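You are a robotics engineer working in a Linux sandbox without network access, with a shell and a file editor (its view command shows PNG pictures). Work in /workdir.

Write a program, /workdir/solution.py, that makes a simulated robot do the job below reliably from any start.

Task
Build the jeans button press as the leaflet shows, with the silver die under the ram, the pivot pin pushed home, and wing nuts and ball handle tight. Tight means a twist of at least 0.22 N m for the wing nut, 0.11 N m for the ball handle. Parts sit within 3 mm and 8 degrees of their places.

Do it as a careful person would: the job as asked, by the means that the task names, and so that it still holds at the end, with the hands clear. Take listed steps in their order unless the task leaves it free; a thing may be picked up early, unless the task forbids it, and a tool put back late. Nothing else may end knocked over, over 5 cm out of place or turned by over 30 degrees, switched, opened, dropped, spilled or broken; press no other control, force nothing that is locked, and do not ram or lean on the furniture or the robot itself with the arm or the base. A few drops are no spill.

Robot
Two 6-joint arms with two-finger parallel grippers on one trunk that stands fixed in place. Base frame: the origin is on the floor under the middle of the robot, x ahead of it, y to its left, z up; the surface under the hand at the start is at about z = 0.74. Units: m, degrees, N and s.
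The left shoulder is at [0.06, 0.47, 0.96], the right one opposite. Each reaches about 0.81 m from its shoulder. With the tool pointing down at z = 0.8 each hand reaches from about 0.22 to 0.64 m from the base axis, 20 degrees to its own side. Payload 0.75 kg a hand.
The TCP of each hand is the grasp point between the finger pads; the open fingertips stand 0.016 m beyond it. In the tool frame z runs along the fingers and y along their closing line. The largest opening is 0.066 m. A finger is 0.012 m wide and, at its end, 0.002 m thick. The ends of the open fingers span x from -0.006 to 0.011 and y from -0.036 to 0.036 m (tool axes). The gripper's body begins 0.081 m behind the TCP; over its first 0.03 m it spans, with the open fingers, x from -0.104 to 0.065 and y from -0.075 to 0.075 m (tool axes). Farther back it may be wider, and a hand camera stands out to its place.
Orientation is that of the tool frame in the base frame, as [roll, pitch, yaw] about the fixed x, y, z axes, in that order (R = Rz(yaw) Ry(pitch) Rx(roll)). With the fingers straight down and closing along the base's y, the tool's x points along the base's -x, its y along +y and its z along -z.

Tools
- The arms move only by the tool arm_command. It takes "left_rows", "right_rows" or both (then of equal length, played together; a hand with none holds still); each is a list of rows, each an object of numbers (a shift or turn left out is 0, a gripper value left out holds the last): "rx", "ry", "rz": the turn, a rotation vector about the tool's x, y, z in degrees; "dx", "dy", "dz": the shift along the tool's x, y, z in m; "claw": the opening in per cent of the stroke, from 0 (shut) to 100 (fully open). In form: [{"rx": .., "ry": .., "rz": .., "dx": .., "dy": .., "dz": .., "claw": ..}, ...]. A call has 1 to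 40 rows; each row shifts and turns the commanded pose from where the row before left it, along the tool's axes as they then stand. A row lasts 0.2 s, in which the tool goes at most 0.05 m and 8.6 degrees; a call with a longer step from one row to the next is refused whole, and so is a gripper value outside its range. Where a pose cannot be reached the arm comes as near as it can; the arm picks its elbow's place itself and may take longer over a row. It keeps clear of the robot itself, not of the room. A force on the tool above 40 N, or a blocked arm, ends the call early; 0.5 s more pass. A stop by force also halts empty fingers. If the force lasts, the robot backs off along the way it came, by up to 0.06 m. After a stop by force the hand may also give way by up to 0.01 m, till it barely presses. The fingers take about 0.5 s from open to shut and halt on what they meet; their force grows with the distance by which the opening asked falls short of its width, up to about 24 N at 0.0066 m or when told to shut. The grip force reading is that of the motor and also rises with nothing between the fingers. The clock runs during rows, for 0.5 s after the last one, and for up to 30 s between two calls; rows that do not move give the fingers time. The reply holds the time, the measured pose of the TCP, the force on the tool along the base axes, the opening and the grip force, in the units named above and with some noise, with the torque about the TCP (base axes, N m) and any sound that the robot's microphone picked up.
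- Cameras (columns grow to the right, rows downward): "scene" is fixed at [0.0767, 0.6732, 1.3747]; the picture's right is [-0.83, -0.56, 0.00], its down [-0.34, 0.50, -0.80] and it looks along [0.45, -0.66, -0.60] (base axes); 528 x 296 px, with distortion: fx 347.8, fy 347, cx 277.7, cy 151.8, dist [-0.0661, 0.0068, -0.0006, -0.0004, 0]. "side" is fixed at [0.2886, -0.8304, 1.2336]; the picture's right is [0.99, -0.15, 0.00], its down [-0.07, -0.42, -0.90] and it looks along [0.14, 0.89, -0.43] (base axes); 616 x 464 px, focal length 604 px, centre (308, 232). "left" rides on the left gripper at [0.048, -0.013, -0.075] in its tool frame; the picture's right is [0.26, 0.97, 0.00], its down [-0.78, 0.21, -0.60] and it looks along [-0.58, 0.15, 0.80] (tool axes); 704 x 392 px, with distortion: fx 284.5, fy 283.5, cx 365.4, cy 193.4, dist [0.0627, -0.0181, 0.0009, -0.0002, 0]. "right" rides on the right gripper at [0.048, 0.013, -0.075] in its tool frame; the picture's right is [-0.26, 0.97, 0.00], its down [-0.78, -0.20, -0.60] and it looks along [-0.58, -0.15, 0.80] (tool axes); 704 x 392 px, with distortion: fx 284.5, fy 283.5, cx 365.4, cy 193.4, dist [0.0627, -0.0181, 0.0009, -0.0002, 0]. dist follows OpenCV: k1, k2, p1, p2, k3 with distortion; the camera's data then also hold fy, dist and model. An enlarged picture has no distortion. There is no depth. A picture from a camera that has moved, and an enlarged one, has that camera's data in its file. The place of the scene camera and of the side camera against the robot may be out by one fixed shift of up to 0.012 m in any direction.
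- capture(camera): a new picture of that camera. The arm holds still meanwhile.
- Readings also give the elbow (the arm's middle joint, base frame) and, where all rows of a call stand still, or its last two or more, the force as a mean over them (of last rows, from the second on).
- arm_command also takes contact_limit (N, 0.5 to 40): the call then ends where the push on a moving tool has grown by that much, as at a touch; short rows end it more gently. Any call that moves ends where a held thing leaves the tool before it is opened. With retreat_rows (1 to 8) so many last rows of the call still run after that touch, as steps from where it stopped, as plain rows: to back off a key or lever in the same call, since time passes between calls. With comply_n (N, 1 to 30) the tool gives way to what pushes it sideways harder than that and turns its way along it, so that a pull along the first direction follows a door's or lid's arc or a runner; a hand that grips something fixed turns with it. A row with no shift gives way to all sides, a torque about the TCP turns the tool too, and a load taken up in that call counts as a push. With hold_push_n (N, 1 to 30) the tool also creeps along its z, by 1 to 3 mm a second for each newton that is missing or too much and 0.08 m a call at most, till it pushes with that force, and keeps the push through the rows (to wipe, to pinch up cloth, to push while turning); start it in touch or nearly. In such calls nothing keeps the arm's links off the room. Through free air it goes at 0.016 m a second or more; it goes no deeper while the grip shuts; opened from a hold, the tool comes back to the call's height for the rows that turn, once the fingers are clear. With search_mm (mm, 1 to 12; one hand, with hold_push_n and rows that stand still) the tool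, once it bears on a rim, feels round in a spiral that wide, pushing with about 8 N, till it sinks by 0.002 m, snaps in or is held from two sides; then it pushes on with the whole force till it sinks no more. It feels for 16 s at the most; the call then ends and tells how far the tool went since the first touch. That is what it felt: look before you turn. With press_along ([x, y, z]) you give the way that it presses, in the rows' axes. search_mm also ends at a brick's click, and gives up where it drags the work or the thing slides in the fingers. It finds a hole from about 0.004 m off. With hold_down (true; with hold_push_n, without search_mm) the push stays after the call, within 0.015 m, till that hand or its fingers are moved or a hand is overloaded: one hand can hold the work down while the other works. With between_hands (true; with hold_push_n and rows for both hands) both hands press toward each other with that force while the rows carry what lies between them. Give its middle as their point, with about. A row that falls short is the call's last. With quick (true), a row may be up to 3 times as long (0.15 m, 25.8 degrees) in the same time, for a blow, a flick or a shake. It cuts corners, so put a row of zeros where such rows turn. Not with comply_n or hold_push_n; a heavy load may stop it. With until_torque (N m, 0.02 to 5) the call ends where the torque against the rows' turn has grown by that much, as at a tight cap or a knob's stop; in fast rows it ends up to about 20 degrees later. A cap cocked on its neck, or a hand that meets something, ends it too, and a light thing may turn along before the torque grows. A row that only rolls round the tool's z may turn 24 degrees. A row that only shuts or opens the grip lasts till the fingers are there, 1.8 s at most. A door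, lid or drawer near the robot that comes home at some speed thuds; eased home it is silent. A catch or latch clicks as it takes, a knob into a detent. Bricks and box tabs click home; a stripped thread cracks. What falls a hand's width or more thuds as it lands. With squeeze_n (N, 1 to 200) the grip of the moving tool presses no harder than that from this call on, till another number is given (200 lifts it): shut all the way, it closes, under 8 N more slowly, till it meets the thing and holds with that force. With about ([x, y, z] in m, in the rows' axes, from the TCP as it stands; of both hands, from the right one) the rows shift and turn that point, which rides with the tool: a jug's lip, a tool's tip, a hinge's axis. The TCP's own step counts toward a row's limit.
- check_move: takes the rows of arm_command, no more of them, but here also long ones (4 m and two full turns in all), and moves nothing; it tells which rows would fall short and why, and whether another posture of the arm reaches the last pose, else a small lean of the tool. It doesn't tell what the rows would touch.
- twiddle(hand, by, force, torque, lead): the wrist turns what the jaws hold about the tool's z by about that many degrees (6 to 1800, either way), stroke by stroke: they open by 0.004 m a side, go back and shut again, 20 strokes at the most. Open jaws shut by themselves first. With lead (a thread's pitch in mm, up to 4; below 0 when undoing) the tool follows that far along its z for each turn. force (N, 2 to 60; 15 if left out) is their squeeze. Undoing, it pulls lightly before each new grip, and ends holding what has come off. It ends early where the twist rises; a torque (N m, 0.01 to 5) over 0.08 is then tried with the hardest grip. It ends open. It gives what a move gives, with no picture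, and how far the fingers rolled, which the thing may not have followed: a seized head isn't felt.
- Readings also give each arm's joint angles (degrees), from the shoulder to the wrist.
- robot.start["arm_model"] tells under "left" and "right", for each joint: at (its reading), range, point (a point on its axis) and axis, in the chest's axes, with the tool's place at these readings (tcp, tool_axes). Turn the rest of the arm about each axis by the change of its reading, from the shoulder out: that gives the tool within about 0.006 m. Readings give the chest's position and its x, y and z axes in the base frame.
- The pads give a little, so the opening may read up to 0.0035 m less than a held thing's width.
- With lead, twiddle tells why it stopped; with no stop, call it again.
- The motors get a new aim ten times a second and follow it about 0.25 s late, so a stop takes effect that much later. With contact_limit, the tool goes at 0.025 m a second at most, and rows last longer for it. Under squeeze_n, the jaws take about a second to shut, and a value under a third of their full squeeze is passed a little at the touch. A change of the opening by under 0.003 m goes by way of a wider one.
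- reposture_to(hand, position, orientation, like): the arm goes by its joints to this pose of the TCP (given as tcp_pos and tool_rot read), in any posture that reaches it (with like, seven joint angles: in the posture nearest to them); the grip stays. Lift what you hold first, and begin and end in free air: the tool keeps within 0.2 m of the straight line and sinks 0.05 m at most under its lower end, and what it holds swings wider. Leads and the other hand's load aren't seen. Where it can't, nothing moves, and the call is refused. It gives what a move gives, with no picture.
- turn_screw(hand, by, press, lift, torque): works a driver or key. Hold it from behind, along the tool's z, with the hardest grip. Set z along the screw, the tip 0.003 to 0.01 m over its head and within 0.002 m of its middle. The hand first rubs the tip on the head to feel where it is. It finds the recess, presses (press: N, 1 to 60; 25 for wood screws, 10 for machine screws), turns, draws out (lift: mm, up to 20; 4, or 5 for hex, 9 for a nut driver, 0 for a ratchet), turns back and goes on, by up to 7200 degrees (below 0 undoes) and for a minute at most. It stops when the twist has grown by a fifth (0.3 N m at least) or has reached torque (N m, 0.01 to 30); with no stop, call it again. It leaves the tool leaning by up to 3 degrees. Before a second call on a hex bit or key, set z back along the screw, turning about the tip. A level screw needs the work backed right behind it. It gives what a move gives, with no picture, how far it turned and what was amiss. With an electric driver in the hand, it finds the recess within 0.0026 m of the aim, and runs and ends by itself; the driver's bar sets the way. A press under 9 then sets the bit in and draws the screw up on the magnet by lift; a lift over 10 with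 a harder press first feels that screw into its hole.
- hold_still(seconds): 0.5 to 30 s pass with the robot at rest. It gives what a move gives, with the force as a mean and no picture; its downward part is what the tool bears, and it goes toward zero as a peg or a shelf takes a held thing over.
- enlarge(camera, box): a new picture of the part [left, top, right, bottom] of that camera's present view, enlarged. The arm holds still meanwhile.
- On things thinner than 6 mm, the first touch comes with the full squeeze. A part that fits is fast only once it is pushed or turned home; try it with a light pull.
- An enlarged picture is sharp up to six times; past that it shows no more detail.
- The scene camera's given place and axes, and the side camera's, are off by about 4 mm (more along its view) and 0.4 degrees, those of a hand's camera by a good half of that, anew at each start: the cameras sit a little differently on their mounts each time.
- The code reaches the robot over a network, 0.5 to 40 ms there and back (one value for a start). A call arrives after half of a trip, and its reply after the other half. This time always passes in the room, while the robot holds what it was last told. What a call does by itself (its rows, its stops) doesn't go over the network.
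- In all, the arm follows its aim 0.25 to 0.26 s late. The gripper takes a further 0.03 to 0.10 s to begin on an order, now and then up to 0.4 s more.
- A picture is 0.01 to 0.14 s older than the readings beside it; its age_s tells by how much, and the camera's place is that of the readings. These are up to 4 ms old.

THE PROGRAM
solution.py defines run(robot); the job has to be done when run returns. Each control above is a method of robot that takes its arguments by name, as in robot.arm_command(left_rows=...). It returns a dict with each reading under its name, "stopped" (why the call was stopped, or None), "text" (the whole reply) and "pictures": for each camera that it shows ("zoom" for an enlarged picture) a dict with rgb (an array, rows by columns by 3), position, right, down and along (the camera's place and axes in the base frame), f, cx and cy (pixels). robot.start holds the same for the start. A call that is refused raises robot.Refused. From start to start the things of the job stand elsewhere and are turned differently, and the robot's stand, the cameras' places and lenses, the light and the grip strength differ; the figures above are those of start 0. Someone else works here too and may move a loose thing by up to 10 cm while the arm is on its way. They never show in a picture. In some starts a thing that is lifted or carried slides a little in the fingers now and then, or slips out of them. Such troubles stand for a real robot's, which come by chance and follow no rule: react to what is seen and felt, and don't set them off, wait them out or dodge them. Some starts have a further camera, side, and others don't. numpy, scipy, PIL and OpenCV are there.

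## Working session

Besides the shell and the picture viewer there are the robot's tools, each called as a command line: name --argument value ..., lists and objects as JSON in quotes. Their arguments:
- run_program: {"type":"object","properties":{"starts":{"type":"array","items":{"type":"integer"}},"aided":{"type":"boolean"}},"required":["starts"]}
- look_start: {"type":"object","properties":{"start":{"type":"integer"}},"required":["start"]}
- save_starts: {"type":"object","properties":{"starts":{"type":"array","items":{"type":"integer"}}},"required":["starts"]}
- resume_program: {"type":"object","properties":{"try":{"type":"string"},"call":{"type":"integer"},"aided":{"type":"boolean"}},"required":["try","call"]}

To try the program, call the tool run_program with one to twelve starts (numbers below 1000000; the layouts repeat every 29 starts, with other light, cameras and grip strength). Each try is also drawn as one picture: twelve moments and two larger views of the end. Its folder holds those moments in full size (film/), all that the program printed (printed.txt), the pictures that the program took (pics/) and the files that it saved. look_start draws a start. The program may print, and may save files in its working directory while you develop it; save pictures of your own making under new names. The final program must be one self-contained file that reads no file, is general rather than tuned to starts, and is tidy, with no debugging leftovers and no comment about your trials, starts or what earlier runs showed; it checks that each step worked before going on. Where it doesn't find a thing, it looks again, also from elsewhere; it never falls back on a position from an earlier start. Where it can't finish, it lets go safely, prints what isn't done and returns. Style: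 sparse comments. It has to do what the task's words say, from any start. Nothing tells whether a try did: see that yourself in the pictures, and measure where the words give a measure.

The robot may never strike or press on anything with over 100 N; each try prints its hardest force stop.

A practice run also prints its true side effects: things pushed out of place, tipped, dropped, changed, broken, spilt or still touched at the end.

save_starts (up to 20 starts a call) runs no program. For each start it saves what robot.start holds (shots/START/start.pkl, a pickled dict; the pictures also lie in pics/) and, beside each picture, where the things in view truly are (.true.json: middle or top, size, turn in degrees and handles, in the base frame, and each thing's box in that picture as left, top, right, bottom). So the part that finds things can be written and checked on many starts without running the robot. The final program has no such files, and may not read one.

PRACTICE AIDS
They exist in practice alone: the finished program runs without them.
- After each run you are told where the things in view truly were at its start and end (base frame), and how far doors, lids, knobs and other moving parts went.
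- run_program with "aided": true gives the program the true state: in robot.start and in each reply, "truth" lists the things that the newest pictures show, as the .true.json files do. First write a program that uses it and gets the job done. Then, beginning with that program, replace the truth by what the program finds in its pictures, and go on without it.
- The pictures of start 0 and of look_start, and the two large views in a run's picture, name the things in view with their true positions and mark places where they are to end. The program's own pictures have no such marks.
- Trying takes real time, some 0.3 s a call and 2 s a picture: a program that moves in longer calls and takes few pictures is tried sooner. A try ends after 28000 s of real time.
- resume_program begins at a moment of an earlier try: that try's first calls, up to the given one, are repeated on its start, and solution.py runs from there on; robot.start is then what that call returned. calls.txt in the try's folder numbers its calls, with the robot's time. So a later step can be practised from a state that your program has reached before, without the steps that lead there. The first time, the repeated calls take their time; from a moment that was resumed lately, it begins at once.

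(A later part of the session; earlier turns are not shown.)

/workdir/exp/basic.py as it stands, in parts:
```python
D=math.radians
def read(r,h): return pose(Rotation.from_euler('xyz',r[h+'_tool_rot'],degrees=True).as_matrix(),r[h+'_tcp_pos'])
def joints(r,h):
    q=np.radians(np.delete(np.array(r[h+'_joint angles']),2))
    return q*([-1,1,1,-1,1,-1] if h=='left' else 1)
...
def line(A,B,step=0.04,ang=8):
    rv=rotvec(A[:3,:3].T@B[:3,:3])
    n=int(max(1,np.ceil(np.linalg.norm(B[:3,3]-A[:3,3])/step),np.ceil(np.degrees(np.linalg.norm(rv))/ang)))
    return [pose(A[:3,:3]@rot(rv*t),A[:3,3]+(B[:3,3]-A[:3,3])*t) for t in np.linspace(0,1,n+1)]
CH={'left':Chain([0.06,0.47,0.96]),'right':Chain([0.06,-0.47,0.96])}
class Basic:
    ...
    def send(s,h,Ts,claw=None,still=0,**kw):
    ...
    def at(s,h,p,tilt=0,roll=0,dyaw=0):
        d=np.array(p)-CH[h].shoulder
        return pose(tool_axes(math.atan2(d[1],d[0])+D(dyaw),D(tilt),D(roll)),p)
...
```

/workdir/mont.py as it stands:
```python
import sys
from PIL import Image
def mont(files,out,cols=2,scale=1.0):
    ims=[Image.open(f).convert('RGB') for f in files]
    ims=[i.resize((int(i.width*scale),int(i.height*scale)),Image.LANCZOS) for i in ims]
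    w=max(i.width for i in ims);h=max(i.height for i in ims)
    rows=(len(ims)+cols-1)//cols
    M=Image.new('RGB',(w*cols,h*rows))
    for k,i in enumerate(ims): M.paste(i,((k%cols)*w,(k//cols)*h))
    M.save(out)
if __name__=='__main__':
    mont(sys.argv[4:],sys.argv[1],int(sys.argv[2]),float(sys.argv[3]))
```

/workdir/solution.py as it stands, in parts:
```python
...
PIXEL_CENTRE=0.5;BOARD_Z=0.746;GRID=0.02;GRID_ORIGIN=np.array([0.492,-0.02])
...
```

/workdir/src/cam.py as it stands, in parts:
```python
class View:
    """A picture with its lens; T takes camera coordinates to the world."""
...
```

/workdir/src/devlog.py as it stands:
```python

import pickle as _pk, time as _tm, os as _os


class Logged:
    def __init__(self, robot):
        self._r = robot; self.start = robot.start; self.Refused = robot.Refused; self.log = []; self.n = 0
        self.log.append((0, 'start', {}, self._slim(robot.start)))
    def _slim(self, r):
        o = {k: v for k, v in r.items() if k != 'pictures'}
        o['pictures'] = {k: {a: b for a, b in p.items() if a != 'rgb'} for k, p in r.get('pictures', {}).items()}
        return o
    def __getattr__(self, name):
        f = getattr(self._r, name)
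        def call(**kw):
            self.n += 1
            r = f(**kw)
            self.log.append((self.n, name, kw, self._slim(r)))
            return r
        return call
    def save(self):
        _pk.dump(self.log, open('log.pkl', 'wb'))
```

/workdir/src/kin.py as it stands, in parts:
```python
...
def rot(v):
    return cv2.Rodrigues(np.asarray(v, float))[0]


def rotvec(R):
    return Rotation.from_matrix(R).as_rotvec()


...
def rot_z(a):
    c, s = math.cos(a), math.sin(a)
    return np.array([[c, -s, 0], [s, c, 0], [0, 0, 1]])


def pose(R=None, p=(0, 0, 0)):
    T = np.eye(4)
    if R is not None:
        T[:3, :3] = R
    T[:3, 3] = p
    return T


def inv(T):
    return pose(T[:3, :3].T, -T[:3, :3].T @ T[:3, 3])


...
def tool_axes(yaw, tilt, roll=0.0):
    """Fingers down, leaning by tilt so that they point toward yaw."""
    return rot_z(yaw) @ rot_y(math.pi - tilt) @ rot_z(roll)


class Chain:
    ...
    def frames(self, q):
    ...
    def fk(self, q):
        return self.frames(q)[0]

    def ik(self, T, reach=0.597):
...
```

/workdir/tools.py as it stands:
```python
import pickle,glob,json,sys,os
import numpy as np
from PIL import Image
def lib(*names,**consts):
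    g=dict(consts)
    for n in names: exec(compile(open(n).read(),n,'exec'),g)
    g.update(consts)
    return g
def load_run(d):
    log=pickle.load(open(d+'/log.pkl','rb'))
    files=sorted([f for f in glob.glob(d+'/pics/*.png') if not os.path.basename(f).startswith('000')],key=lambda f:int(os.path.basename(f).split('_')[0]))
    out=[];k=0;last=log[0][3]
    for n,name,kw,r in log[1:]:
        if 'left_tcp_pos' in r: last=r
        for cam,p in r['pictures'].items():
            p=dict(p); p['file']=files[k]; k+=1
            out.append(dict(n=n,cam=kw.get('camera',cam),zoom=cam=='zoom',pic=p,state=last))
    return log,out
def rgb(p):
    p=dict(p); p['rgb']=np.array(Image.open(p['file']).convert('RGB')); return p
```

View /workdir/tmp/c.png

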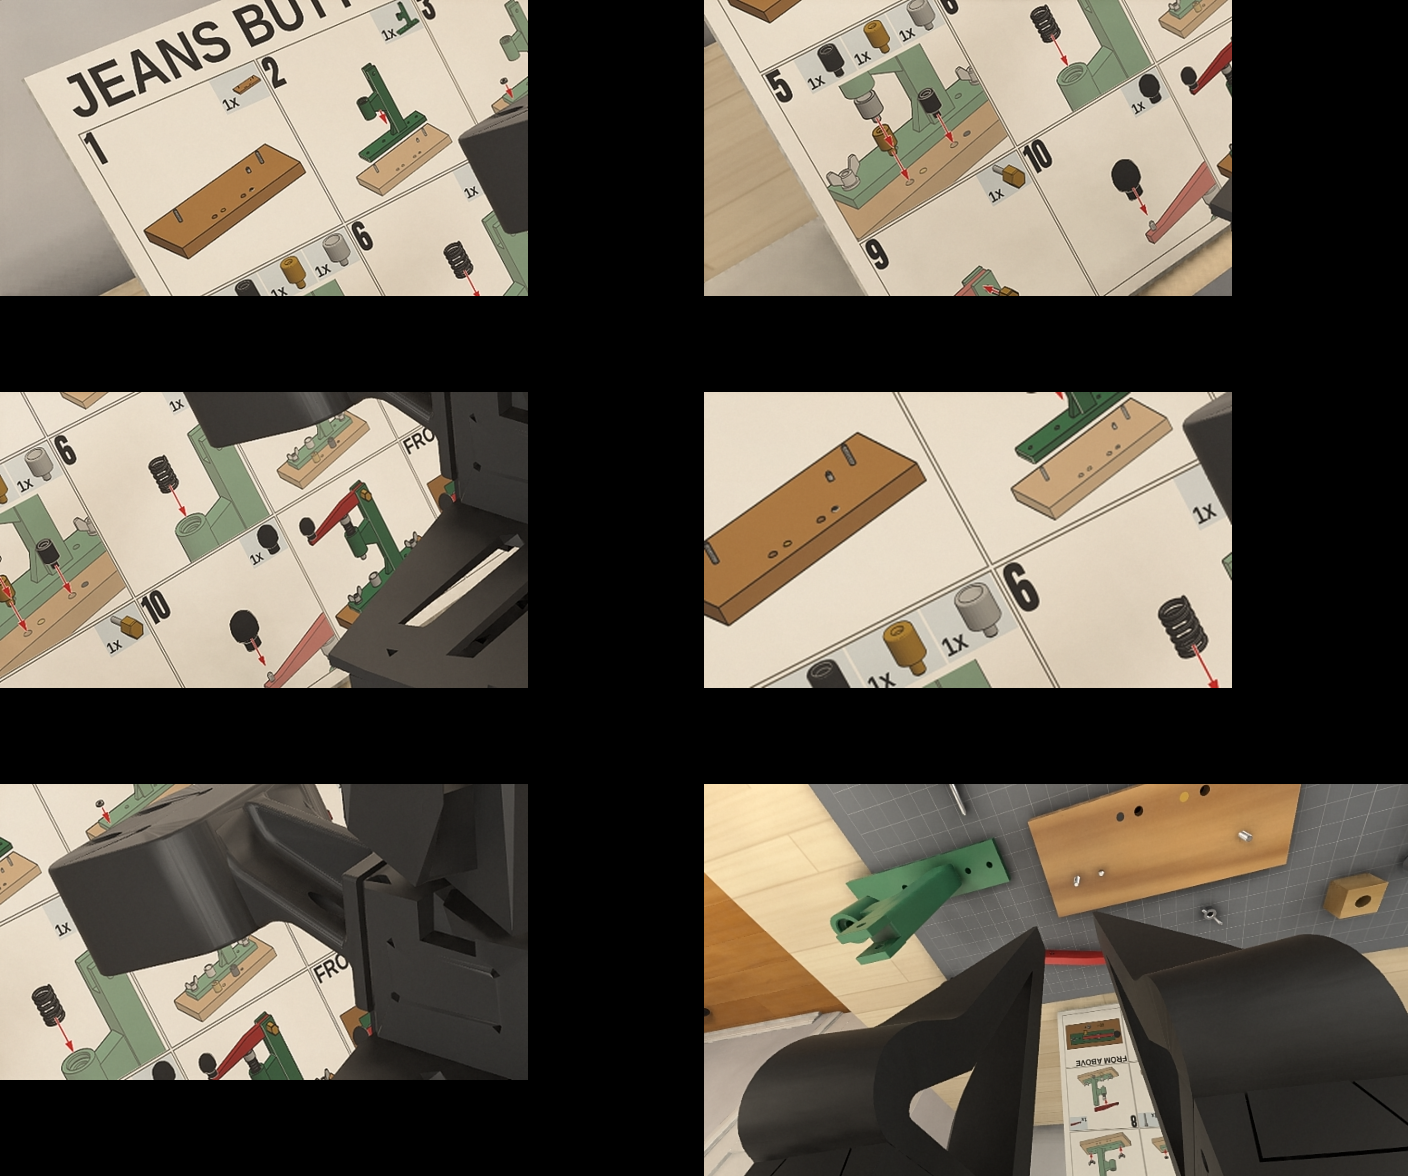

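View /workdir/tmp/d.png

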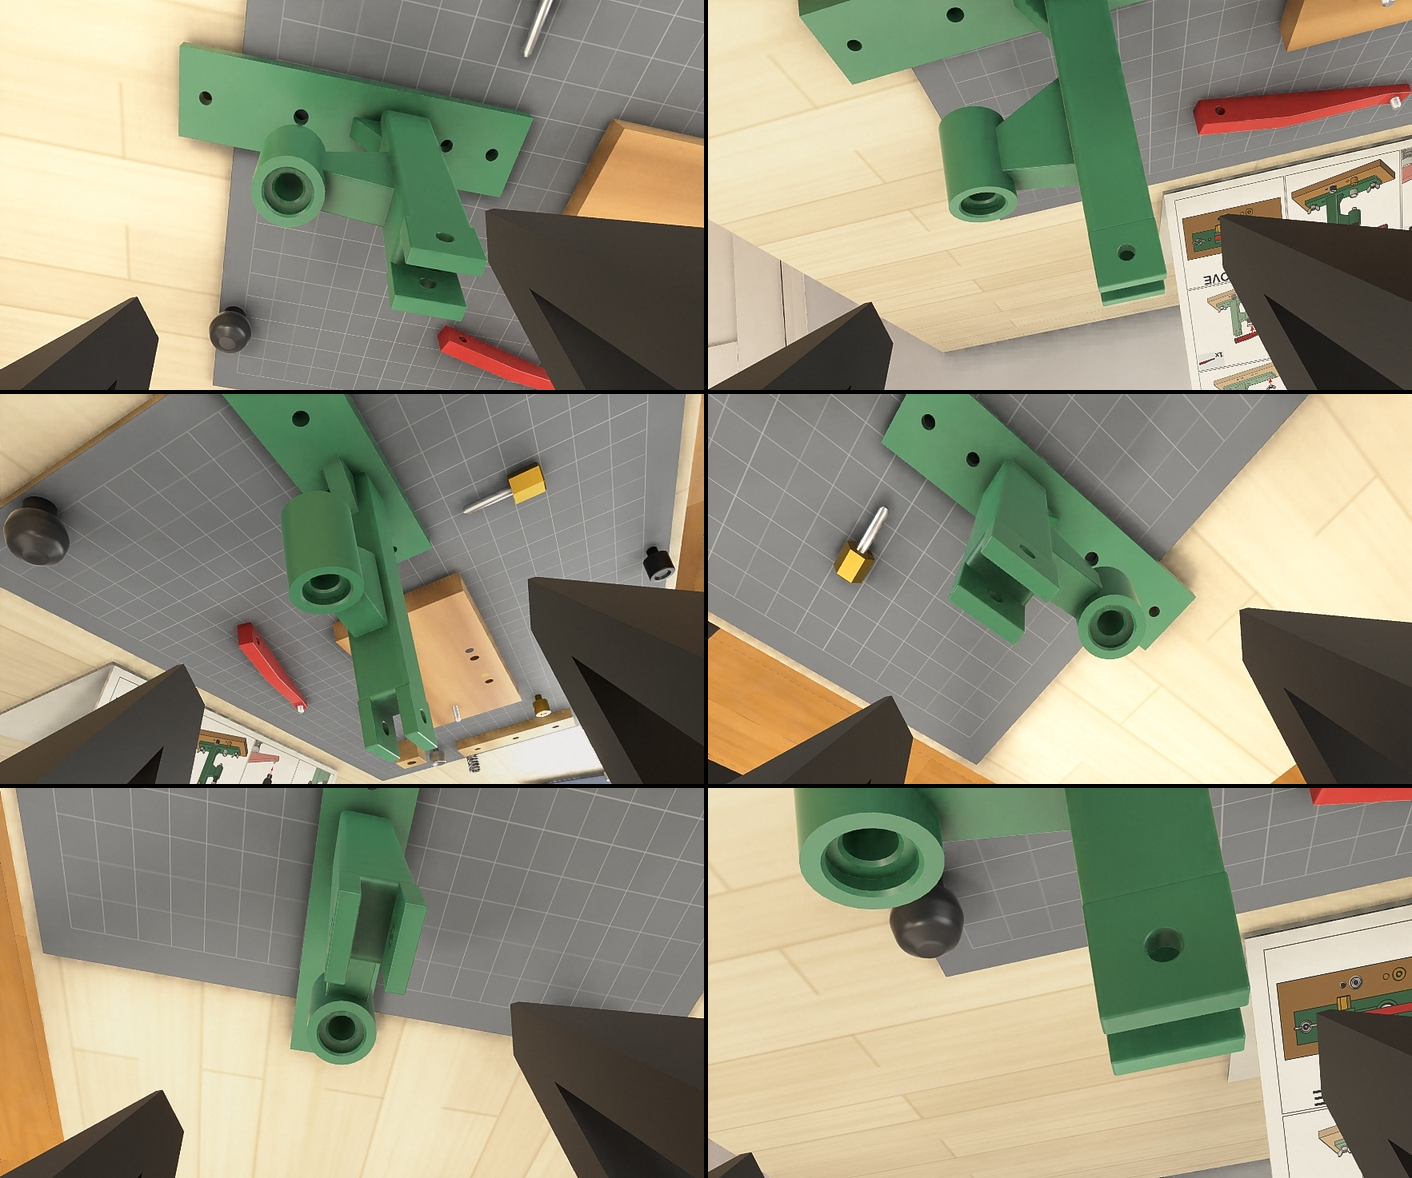

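View /workdir/tmp/e.png

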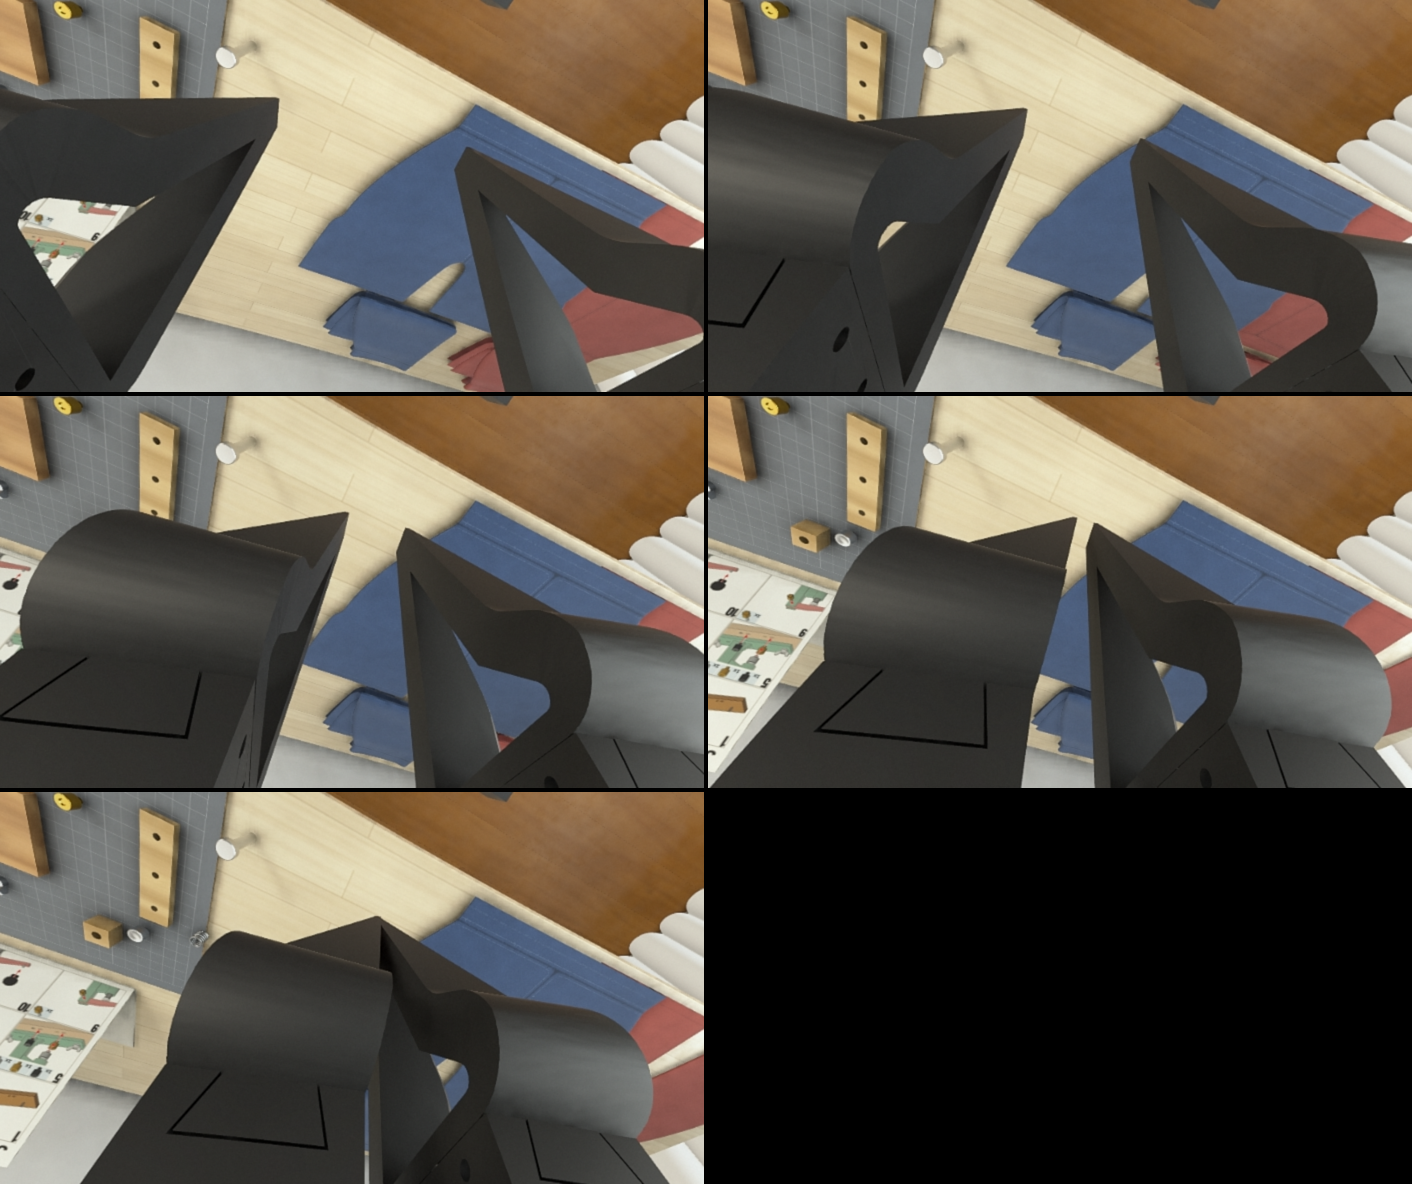

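```bash
cd /workdir; cat an5.py; cat start0/pics/000_left.json; python3 - <<'E'
from tools import *
log,pics=load_run('runs/006_start0')
print(log[3][1],{k:v for k,v in log[3][3].items()})
print(pics[1]['pic'])
print(log[0][3].keys()); print(log[0][3]['arm_model']['left'])
E
```

```text
from tools import *
g=lib('src/kin.py','src/cam.py','exp/basic.py'); globals().update(g)
np.set_printoptions(linewidth=200,suppress=True,precision=2)
d=sys.argv[1]
log,pics=load_run(d)
cmd={h:read(log[0][3],h) for h in CH}; h='left'
from scipy.optimize import least_squares
def qread(r):
    ch=CH[h]; q0=joints(r,h); T=read(r,h)
    def f(q):
        F,ax,pt=ch.frames(q)
        return np.r_[(q-q0)/D(0.03),(F[:3,3]-T[:3,3])/5e-5,rotvec(F[:3,:3]@T[:3,:3].T)/D(0.03),(pt[2]-r[h+'_elbow'])/5e-5]
    return least_squares(f,q0).x
C=[];M=[]
for n,name,kw,r in log[1:]:
    for row in kw.get(h+'_rows',[]):
        cmd[h]=cmd[h]@pose(rot(np.radians([row.get(k,0) for k in('rx','ry','rz')])),[row.get(k,0) for k in('dx','dy','dz')])
    if n<3: continue
    C.append(CH[h].ik(cmd[h],0.61)); M.append(qread(r))
    if n<10: print(n,r['clock'],r[h+'_tcp_pos'],np.degrees(M[-1]-C[-1]))
C=np.degrees(np.array(C)-C[0]+0*C[0]) if 0 else np.degrees(np.array(C)); M=np.degrees(M)-C[0]; C=C-C[0]
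img=np.full((1000,1500,3),255,np.uint8)
for j,sc in enumerate((120,35,55,90,90)):
    oy=j*200+(150 if j else 130)
    for k in np.arange(-1,3,0.5): cv2.line(img,(0,int(oy-k*sc)),(1500,int(oy-k*sc)),(220,220,220)) if abs(k*sc)<140 else 0
    for A,c in((C,(0,0,255)),(M,(255,0,0))):
        for i in range(len(A)): cv2.circle(img,(10+i*8,int(oy-A[i,j]*sc)),2,c,-1)
cv2.imwrite('tmp/a.png',img)
{"position": [0.236, 0.0471, 1.1331], "right": [-0.2549, 0.9669, 0.013], "down": [0.779, 0.1973, 0.5952], "along": [0.573, 0.1618, -0.8034], "f": 284.5, "cx": 365.4, "cy": 193.4, "fy": 283.5, "dist": [0.0627, -0.0181, 0.0009, -0.0002, 0], "model": "radial", "age_s": 0.036}arm_command {'stopped': None, 'text': "clock: 6.4\nleft_tcp_pos: [0.3815, 0.1739, 0.8331]\nleft_tool_rot: [-179.4, 30.9, 138.2]\nleft_force: [0.2, -1.0, 1.7]\nleft_mean force: [0.43, -0.35, 1.66]\nleft_ft_torque: [0.06, 0.04, -0.04]\nleft_gripper_width: 0.066\nleft_gripper_force: 0.0\nleft_joint angles: [42.6, 15.9, 0.0, 123.5, 0.9, 9.8, -0.2]\nleft_elbow: [0.163, 0.376, 1.2317]\nright_tcp_pos: [0.2525, -0.5007, 1.0987]\nright_tool_rot: [179.2, 0.1, 171.1]\nright_force: [2.3, 0.3, 1.6]\nright_mean force: [2.15, -0.05, 1.26]\nright_ft_torque: [-0.02, -0.08, 0.0]\nright_gripper_width: 0.066\nright_gripper_force: 0.0\nright_joint angles: [-9.9, -30.6, 0.0, 111.0, 0.8, 99.5, -0.9]\nright_elbow: [-0.0401, -0.453, 1.2488]\nleft joints allow a turn about the tool's z of: [180.0, -180.0]\nchest position: [0.0, 0.0001, 0.9599]\nchest axes: [[1.0, 0.0, 0.0], [0.0, 1.0, 0.0], [0.0, 0.0, 1.0]]", 'clock': 6.4, 'left_tcp_pos': [0.3815, 0.1739, 0.8331], 'left_tool_rot': [-179.4, 30.9, 138.2], 'left_force': [0.2, -1.0, 1.7], 'left_mean force': [0.43, -0.35, 1.66], 'left_ft_torque': [0.06, 0.04, -0.04], 'left_gripper_width': 0.066, 'left_gripper_force':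 0.0, 'left_joint angles': [42.6, 15.9, 0.0, 123.5, 0.9, 9.8, -0.2], 'left_elbow': [0.163, 0.376, 1.2317], 'right_tcp_pos': [0.2525, -0.5007, 1.0987], 'right_tool_rot': [179.2, 0.1, 171.1], 'right_force': [2.3, 0.3, 1.6], 'right_mean force': [2.15, -0.05, 1.26], 'right_ft_torque': [-0.02, -0.08, 0.0], 'right_gripper_width': 0.066, 'right_gripper_force': 0.0, 'right_joint angles': [-9.9, -30.6, 0.0, 111.0, 0.8, 99.5, -0.9], 'right_elbow': [-0.0401, -0.453, 1.2488], "left joints allow a turn about the tool's z of": [180.0, -180.0], 'chest position': [0.0, 0.0001, 0.9599], 'chest axes': [[1.0, 0.0, 0.0], [0.0, 1.0, 0.0], [0.0, 0.0, 1.0]], 'pictures': {}}
{'position': array([0.3141, 0.2179, 0.8724]), 'right': array([ 0.4836,  0.8641, -0.1394]), 'down': array([ 0.4084, -0.0819,  0.9092]), 'along': array([ 0.7742, -0.4966, -0.3925]), 'f': 1437.6, 'cx': 282.9, 'cy': 819.7, 'age_s': 0.045, 'file': 'runs/006_start0/pics/006_zoom.png'}
dict_keys(['stopped', 'text', 'clock', 'left_tcp_pos', 'left_tool_rot', 'left_force', 'left_ft_torque', 'left_gripper_width', 'left_gripper_force', 'left_joint angles', 'left_elbow', 'right_tcp_pos', 'right_tool_rot', 'right_force', 'right_ft_torque', 'right_gripper_width', 'right_gripper_force', 'right_joint angles', 'right_elbow', 'chest position', 'chest axes', 'arm_model', 'pictures'])
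{'at': [61.31, 23.2, 0.0, 57.96, 0.02, 99.66, 61.21], 'range': [[-175.0, 175.0], [-104.0, 70.0], [0.0, 0.0], [2.0, 178.0], [-175.0, 175.0], [-105.0, 126.0], [-175.0, 175.0]], 'point': [[0.06, 0.47, -0.048], [0.06, 0.47, 0.0], [0.06, 0.47, 0.0], [0.143, 0.3183, 0.2523], [0.2379, 0.145, 0.283], [0.2854, 0.0583, 0.2983], [0.2846, 0.0596, 0.1936]], 'axis': [[0.0, 0.0, -1.0], [0.8772, 0.4801, 0.0], [0.0, 0.0, 0.0], [0.8772, 0.4801, 0.0], [-0.4744, 0.8668, -0.1536], [0.8772, 0.4801, -0.0004], [0.0073, -0.0125, 0.9999]], 'slides': [False, False, False, False, False, False, False], 'tcp': [0.284, 0.0608, 0.0986], 'tool_axes': [[-1.0, 0.001, 0.0065], [0.0011, 0.9999, 0.0125], [-0.0065, 0.0125, -0.9999]]}
```

```bash
cd /workdir; python3 - <<'E'
from tools import *
g=lib('src/kin.py','src/cam.py','exp/basic.py',PIXEL_CENTRE=0.5); globals().update(g)
np.set_printoptions(linewidth=200,suppress=True,precision=4)
for s in (0,1,2,7,13):
    st=pickle.load(open(f'shots/{s}/start.pkl','rb'))
    for h in CH:
        v=View(st['pictures'][h]); X=inv(read(st,h))@v.told
        print(s,h,X[:3,3],np.degrees(rotvec(X[:3,:3])),v.f,v.c,v.dist,v.w,v.h)
# friction data
from scipy.optimize import least_squares
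rows=[]
for d in ('runs/004_start0','runs/004_start29','runs/004_start58','runs/006_start0'):
    log,pics=load_run(d); cmd={h:read(log[0][3],h) for h in CH}
    for n,name,kw,r in log[1:]:
        for h in CH:
            if h+'_rows' not in kw: continue
            prev=cmd[h]
            for row in kw[h+'_rows']:
                if any(k!='claw' for k in row): prev=cmd[h]
                cmd[h]=cmd[h]@pose(rot(np.radians([row.get(k,0) for k in('rx','ry','rz')])),[row.get(k,0) for k in('dx','dy','dz')])
            a,b,m=CH[h].ik(prev,0.61),CH[h].ik(cmd[h],0.61),CH[h].ik(read(r,h),0.61)
            if a is None or b is None or m is None or r['stopped'] or len(kw[h+'_rows'][-1]): continue
            T,ax,pt=CH[h].frames(m); u=rot_z(m[0])[:,0]; sh=CH[h].shoulder
            rows.append(np.r_[np.degrees(b-a),np.degrees(b-m),(pt[2]-sh)@u,(pt[3]-pt[2])@u,(T[:3,3]-pt[3])@u,int(d[-2:].strip('t'))+100*(h=='left')])
A=np.array(rows); print(len(A))
for j in range(6):
    for s in (1,-1):
        k=(A[:,j]*s>0.8)
        if j in(3,5): k&=abs(A[:,6+j])<1
        F=np.c_[np.ones(k.sum()),A[k,12:15]]; y=A[k,6+j]
        if k.sum()<6: continue
        c=np.linalg.lstsq(F,y,rcond=None)[0]
        print(j,s,k.sum(),'mean %.2f sd %.2f'%(y.mean(),y.std()),c,'res %.3f'%(y-F@c).std(),[round(float((y-F@c)[A[k,15]==t].mean()),2) for t in np.unique(A[k,15])])
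E
```

```text
0 left [ 0.0486 -0.0128 -0.0744] [-31.2294 -24.0648  72.3732] [284.5 283.5] [364.9 192.9] [ 0.0627 -0.0181  0.0009 -0.0002  0.    ] 704 392
0 right [ 0.0482  0.0122 -0.0743] [-25.7848 -33.4764 100.7531] [284.5 283.5] [364.9 192.9] [ 0.0627 -0.0181  0.0009 -0.0002  0.    ] 704 392
1 left [ 0.0476 -0.0129 -0.0748] [-31.1542 -24.0024  72.4891] [284.5 283.5] [364.9 192.9] [ 0.0627 -0.0181  0.0009 -0.0002  0.    ] 704 392
1 right [ 0.0478  0.0123 -0.0745] [-25.7288 -33.4761 100.8835] [284.5 283.5] [364.9 192.9] [ 0.0627 -0.0181  0.0009 -0.0002  0.    ] 704 392
2 left [ 0.0478 -0.0125 -0.0744] [-31.236  -24.0089  72.501 ] [284.5 283.5] [364.9 192.9] [ 0.0627 -0.0181  0.0009 -0.0002  0.    ] 704 392
2 right [ 0.0479  0.012  -0.0744] [-25.7414 -33.3583 100.7826] [284.5 283.5] [364.9 192.9] [ 0.0627 -0.0181  0.0009 -0.0002  0.    ] 704 392
7 left [ 0.0479 -0.0126 -0.0749] [-31.1299 -24.0248  72.4005] [284.5 283.5] [364.9 192.9] [ 0.0627 -0.0181  0.0009 -0.0002  0.    ] 704 392
7 right [ 0.0487  0.0124 -0.0744] [-25.7533 -33.3696 100.8034] [284.5 283.5] [364.9 192.9] [ 0.0627 -0.0181  0.0009 -0.0002  0.    ] 704 392
13 left [ 0.0477 -0.0127 -0.0747] [-31.0614 -23.9818  72.4403] [284.5 283.5] [364.9 192.9] [ 0.0627 -0.0181  0.0009 -0.0002  0.    ] 704 392
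13 right [ 0.0481  0.0132 -0.0742] [-25.5967 -33.4175 100.8314] [284.5 283.5] [364.9 192.9] [ 0.0627 -0.0181  0.0009 -0.0002  0.    ] 704 392
178
0 1 39 mean 0.12 sd 0.18 [ 1.6559 -0.1531 -5.0466 -1.0333] res 0.168 [-0.1, 0.08, -0.13, -0.01, -0.01, 0.1]
0 -1 29 mean -0.12 sd 0.17 [-1.9427  0.0528  6.0099  1.4278] res 0.151 [-0.08, 0.13, -0.11, -0.05, 0.06, 0.01]
1 1 69 mean 0.56 sd 0.29 [ 1.2826 -1.7085 -1.455  -0.2246] res 0.251 [-0.14, 0.06, -0.12, 0.1, 0.03, -0.02]
1 -1 41 mean -1.28 sd 0.40 [ 1.2265 -4.7208 -6.6455 -1.2705] res 0.277 [-0.09, 0.08, 0.04, 0.2, -0.1, -0.18]
2 1 69 mean 0.33 sd 0.31 [ 0.8649  1.1312 -2.3795 -0.6003] res 0.299 [-0.06, -0.0, 0.0, -0.02, 0.06, 0.12]
2 -1 50 mean -0.40 sd 0.48 [-3.884   3.6666  9.4937 -0.9153] res 0.427 [-0.09, 0.08, 0.1, 0.02, 0.07, -0.22]
3 1 23 mean 0.27 sd 0.28 [ 0.2967  0.5205 -0.2029 -0.9644] res 0.272 [0.12, 0.0, -0.01, -0.01, 0.13, -0.35]
3 -1 34 mean 0.02 sd 0.30 [  3.3054   0.6455 -11.5029  -1.346 ] res 0.268 [0.12, -0.1, -0.08, 0.18, -0.06, 0.04]
4 1 51 mean 0.12 sd 0.27 [-2.5677 -1.8936 10.3219 -0.4492] res 0.257 [0.21, -0.06, 0.06, -0.03, -0.05, -0.07]
4 -1 73 mean -0.33 sd 0.32 [-0.1925 -1.6533  0.7083 -1.3154] res 0.299 [0.08, -0.03, 0.02, -0.05, 0.03, -0.03]
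5 1 74 mean 0.20 sd 0.36 [-2.565   0.4115  9.307   0.1582] res 0.328 [-0.22, 0.15, -0.23, -0.07, 0.16, 0.2]
5 -1 69 mean -0.31 sd 0.26 [-0.8345  0.485   1.4015  0.7387] res 0.257 [-0.08, 0.12, -0.14, 0.01, 0.04, 0.06]
```

```bash
cd /workdir; cat > exp/e4.py <<'E'
def main(robot):
    B=Basic(robot); rng=np.random.default_rng(1)
    import builtins; builtins.print=lambda *a,**k:None
    def rep(h,T):
        B.r=robot.reposture_to(hand=h,position=[float(v) for v in T[:3,3]],orientation=[float(v) for v in Rotation.from_matrix(T[:3,:3]).as_euler('xyz',degrees=True)]); B.cmd[h]=T
    rep('right',B.at('right',[0.25,-0.5,1.1]))
    L='left'; ch=CH[L]
    def sendq(q,still=1):
        T=ch.fk(q); B.send(L,line(B.cmd[L],T),still=still)
    for p,tilt,roll,dy in (([0.45,0.1,0.97],30,0,0),([0.55,0.05,0.99],45,0,25)):
        T=B.at(L,p,tilt,roll,dy); rep(L,T); q=ch.ik(T)
        robot.hold_still(seconds=1)
        robot.hold_still(seconds=3)
        for j,amp,n in ((0,0.1,8),(1,0.3,10),(2,0.2,8),(3,0.2,6),(4,0.2,6)):
            for s in [1]*n+[0]*2+[-1]*(2*n)+[0]*2+[1]*n:
                q=q.copy(); q[j]+=s*D(amp); sendq(q)
    # pictures of the gripper
    R='right'
    for c in (100,20):
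      for roll in (0,90,-90,160):
        T=pose(tool_axes(-math.pi/2,0,D(roll)),[0.36,0.08,0.97]); rep(L,T); B.send(L,[T,T],claw=c,still=3)
        T=pose(tool_axes(math.pi/2,D(55)),[0.36,-0.17,1.0]); rep(R,T); B.send(R,[T,T],still=3)
        robot.capture(camera=R); robot.enlarge(camera=R,box=[200,0,560,200])
E
cat src/kin.py src/devlog.py exp/basic.py exp/e4.py > solution.py
```

```text
(no output)
```

run_program --starts '[0]'

```text
start 0: the program ran to its end; ended at 373 s after 399 calls; force stops 0; side effects: none; picture: runs/007_start0/film.png
truly, at the start (base frame, m): press frame middle [0.456, -0.292, 0.831], turned 91.0 degrees; washer middle [0.322, 0.075, 0.755], turned -90.0 degrees; washer middle [0.322, 0.025, 0.755], turned -90.0 degrees; button die middle [0.568, 0.231, 0.759], turned 135.0 degrees; rivet die middle [0.408, 0.153, 0.759], turned 6.0 degrees; eyelet die middle [0.286, -0.073, 0.759], turned -98.0 degrees; return spring middle [0.535, 0.317, 0.759], turned 120.0 degrees; press ram middle [0.35, 0.357, 0.783], turned 77.0 degrees; press lever middle [0.614, -0.109, 0.756], turned -105.0 degrees; pivot pin middle [0.378, -0.21, 0.754], turned -90.0 degrees; wing nut middle [0.329, 0.139, 0.755], turned 107.0 degrees; wing nut middle [0.581, 0.037, 0.755], turned 42.0 degrees; ball handle middle [0.613, -0.348, 0.763], turned 122.0 degrees; press base middle [0.479, -0.02, 0.765], turned -90.0 degrees; grey project board middle [0.482, -0.02, 0.758], turned -90.0 degrees
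truly, at the end (base frame, m): press frame middle [0.456, -0.292, 0.831], turned 91.0 degrees; washer middle [0.322, 0.075, 0.755], turned -90.0 degrees; washer middle [0.322, 0.025, 0.755], turned -90.0 degrees; button die middle [0.568, 0.231, 0.759], turned 135.0 degrees; rivet die middle [0.408, 0.153, 0.759], turned 6.0 degrees; eyelet die middle [0.286, -0.073, 0.759], turned -98.0 degrees; return spring middle [0.535, 0.317, 0.759], turned 120.0 degrees; press ram middle [0.35, 0.357, 0.783], turned 77.0 degrees; press lever middle [0.614, -0.109, 0.756], turned -105.0 degrees; pivot pin middle [0.378, -0.21, 0.754], turned -90.0 degrees; wing nut middle [0.329, 0.139, 0.755], turned 107.0 degrees; wing nut middle [0.581, 0.037, 0.755], turned 42.0 degrees; ball handle middle [0.613, -0.348, 0.763], turned 122.0 degrees; press base middle [0.479, -0.02, 0.765], turned -90.0 degrees; grey project board middle [0.482, -0.02, 0.758], turned -90.0 degrees
```

```bash
cd /workdir; cat > an6.py <<'E'
from tools import *
g=lib('src/kin.py','src/cam.py','exp/basic.py'); globals().update(g)
np.set_printoptions(linewidth=200,suppress=True,precision=2)
log,pics=load_run(sys.argv[1]); h='left'; ch=CH[h]
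def qread(r):
    q=joints(r,h); T=read(r,h); F,ax,pt=ch.frames(q)
    J=np.vstack([np.cross(ax,F[:3,3]-pt).T/4e-5,ax.T/D(0.03),np.eye(6)/D(0.03)])
    e=np.r_[(T[:3,3]-F[:3,3])/4e-5,rotvec(T[:3,:3]@F[:3,:3].T)/D(0.03),np.zeros(6)]
    x=np.linalg.lstsq(J,e,rcond=None)[0]; return q+x,np.sqrt(np.mean((J@x-e)**2))
C=[];M=[];cmd=None
for n,name,kw,r in log[1:]:
    if name=='reposture_to' and kw['hand']==h:
        cmd=pose(Rotation.from_euler('xyz',kw['orientation'],degrees=True).as_matrix(),kw['position'])
    for row in kw.get(h+'_rows',[]):
        cmd=cmd@pose(rot(np.radians([row.get(k,0) for k in('rx','ry','rz')])),[row.get(k,0) for k in('dx','dy','dz')])
    if cmd is None or 'clock' not in r or n>360: continue
    q,res=qread(r); C.append(ch.ik(cmd,0.61)); M.append(q)
    if name!='arm_command': print(n,name,r['clock'],np.degrees(q),np.degrees(C[-1]-q),round(res,1),r['text'][:80].replace('\n',' '))
C=np.degrees(C);M=np.degrees(M)
img=np.full((1200,1500,3),255,np.uint8)
for a,b in((0,175),(175,350)):
  c=C[a:b]-C[a];m=M[a:b]-C[a]
  for j,sc in enumerate((100,28,50,70,70,70)):
    oy=j*200+100
    for k in np.arange(-3,3.1,0.5): cv2.line(img,(0,int(oy-k*sc)),(1500,int(oy-k*sc)),(220,220,220)) if abs(k*sc)<95 else 0
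    for A,col in((c,(0,0,255)),(m,(255,0,0))):
        for i in range(len(A)): cv2.circle(img,(10+(i+a)*4+(40 if a else 0),int(oy-A[i,j]*sc)),2,col,-1)
cv2.imwrite('tmp/a.png',img)
E
python3 an6.py runs/007_start0; ls runs/007_start0/pics; python3 mont.py tmp/b.png 2 1.0 $(ls runs/007_start0/pics/*_right.png | tail -8)
```

```text
2 reposture_to 3.4 [-43.69  20.51  87.99  -0.04  44.31  -0.22] [ 0.2  -2.53  0.25  0.04 -0.54  0.22] 1.8 clock: 3.4 left_tcp_pos: [0.4482, 0.099, 0.9471] left_tool_rot: [-179.8, 27.3, 1
3 hold_still 4.9 [-43.67  20.43  88.12  -0.03  44.1   -0.21] [ 0.18 -2.45  0.12  0.03 -0.33  0.21] 1.1 clock: 4.9 left_tcp_pos: [0.4484, 0.0991, 0.9473] left_tool_rot: [-179.8, 27.4, 
4 hold_still 8.4 [-43.64  20.34  88.24  -0.01  44.03  -0.2 ] [ 0.15 -2.35 -0.    0.01 -0.26  0.2 ] 0.9 clock: 8.4 left_tcp_pos: [0.4484, 0.0996, 0.9475] left_tool_rot: [-179.9, 27.4, 
177 reposture_to 165.2 [-47.03  35.89  62.59  30.21  46.61 -45.52] [-0.15 -0.34 -0.88  0.42 -0.01 -0.11] 1.3 clock: 165.2 left_tcp_pos: [0.5485, 0.0527, 0.9793] left_tool_rot: [179.5, 43.8,
178 hold_still 166.7 [-47.11  36.02  62.32  30.45  46.81 -45.65] [-0.08 -0.46 -0.61  0.18 -0.2   0.02] 1.4 clock: 166.7 left_tcp_pos: [0.5488, 0.0523, 0.9798] left_tool_rot: [179.4, 43.9,
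179 hold_still 170.2 [-47.15  36.12  62.13  30.49  46.82 -45.72] [-0.03 -0.57 -0.41  0.14 -0.21  0.08] 1.2 clock: 170.2 left_tcp_pos: [0.549, 0.0515, 0.9801] left_tool_rot: [179.4, 44.0, 
352 reposture_to 327.5 [-52.35  30.68  67.1    0.39  84.75  37.09] [-0.08 -2.81  0.26 -0.39  0.01  0.48] 1.4 clock: 327.5 left_tcp_pos: [0.3622, 0.0805, 0.9472] left_tool_rot: [-178.8, -2.2
354 reposture_to 330.8 [-52.41  30.47  67.3    0.08  84.81  37.18] [-0.03 -2.6   0.06 -0.08 -0.05  0.39] 0.5 clock: 330.8 left_tcp_pos: [0.3604, 0.0803, 0.948] left_tool_rot: [-178.5, -2.1,
358 reposture_to 334.0 [-52.4   30.33  67.44   0.05  84.87 127.31] [-0.03 -2.45 -0.08 -0.05 -0.11  0.26] 1.3 clock: 334.0 left_tcp_pos: [0.3599, 0.0809, 0.9486] left_tool_rot: [-177.9, 1.6,
360 reposture_to 336.0 [-52.41  30.27  67.48   0.08  84.86 127.36] [-0.02 -2.39 -0.12 -0.08 -0.1   0.21] 1.3 clock: 336.0 left_tcp_pos: [0.3598, 0.081, 0.9489] left_tool_rot: [-177.9, 1.5, 
000_left.json
000_left.png
000_right.json
000_right.png
000_scene.json
000_scene.png
000_side.json
000_side.png
396_right.json
396_right.png
397_zoom.json
397_zoom.png
402_right.json
402_right.png
403_zoom.json
403_zoom.png
408_right.json
408_right.png
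409_zoom.json
409_zoom.png
415_right.json
415_right.png
416_zoom.json
416_zoom.png
421_right.json
421_right.png
422_zoom.json
422_zoom.png
427_right.json
427_right.png
428_zoom.json
428_zoom.png
434_right.json
434_right.png
435_zoom.json
435_zoom.png
440_right.json
440_right.png
441_zoom.json
441_zoom.png
```

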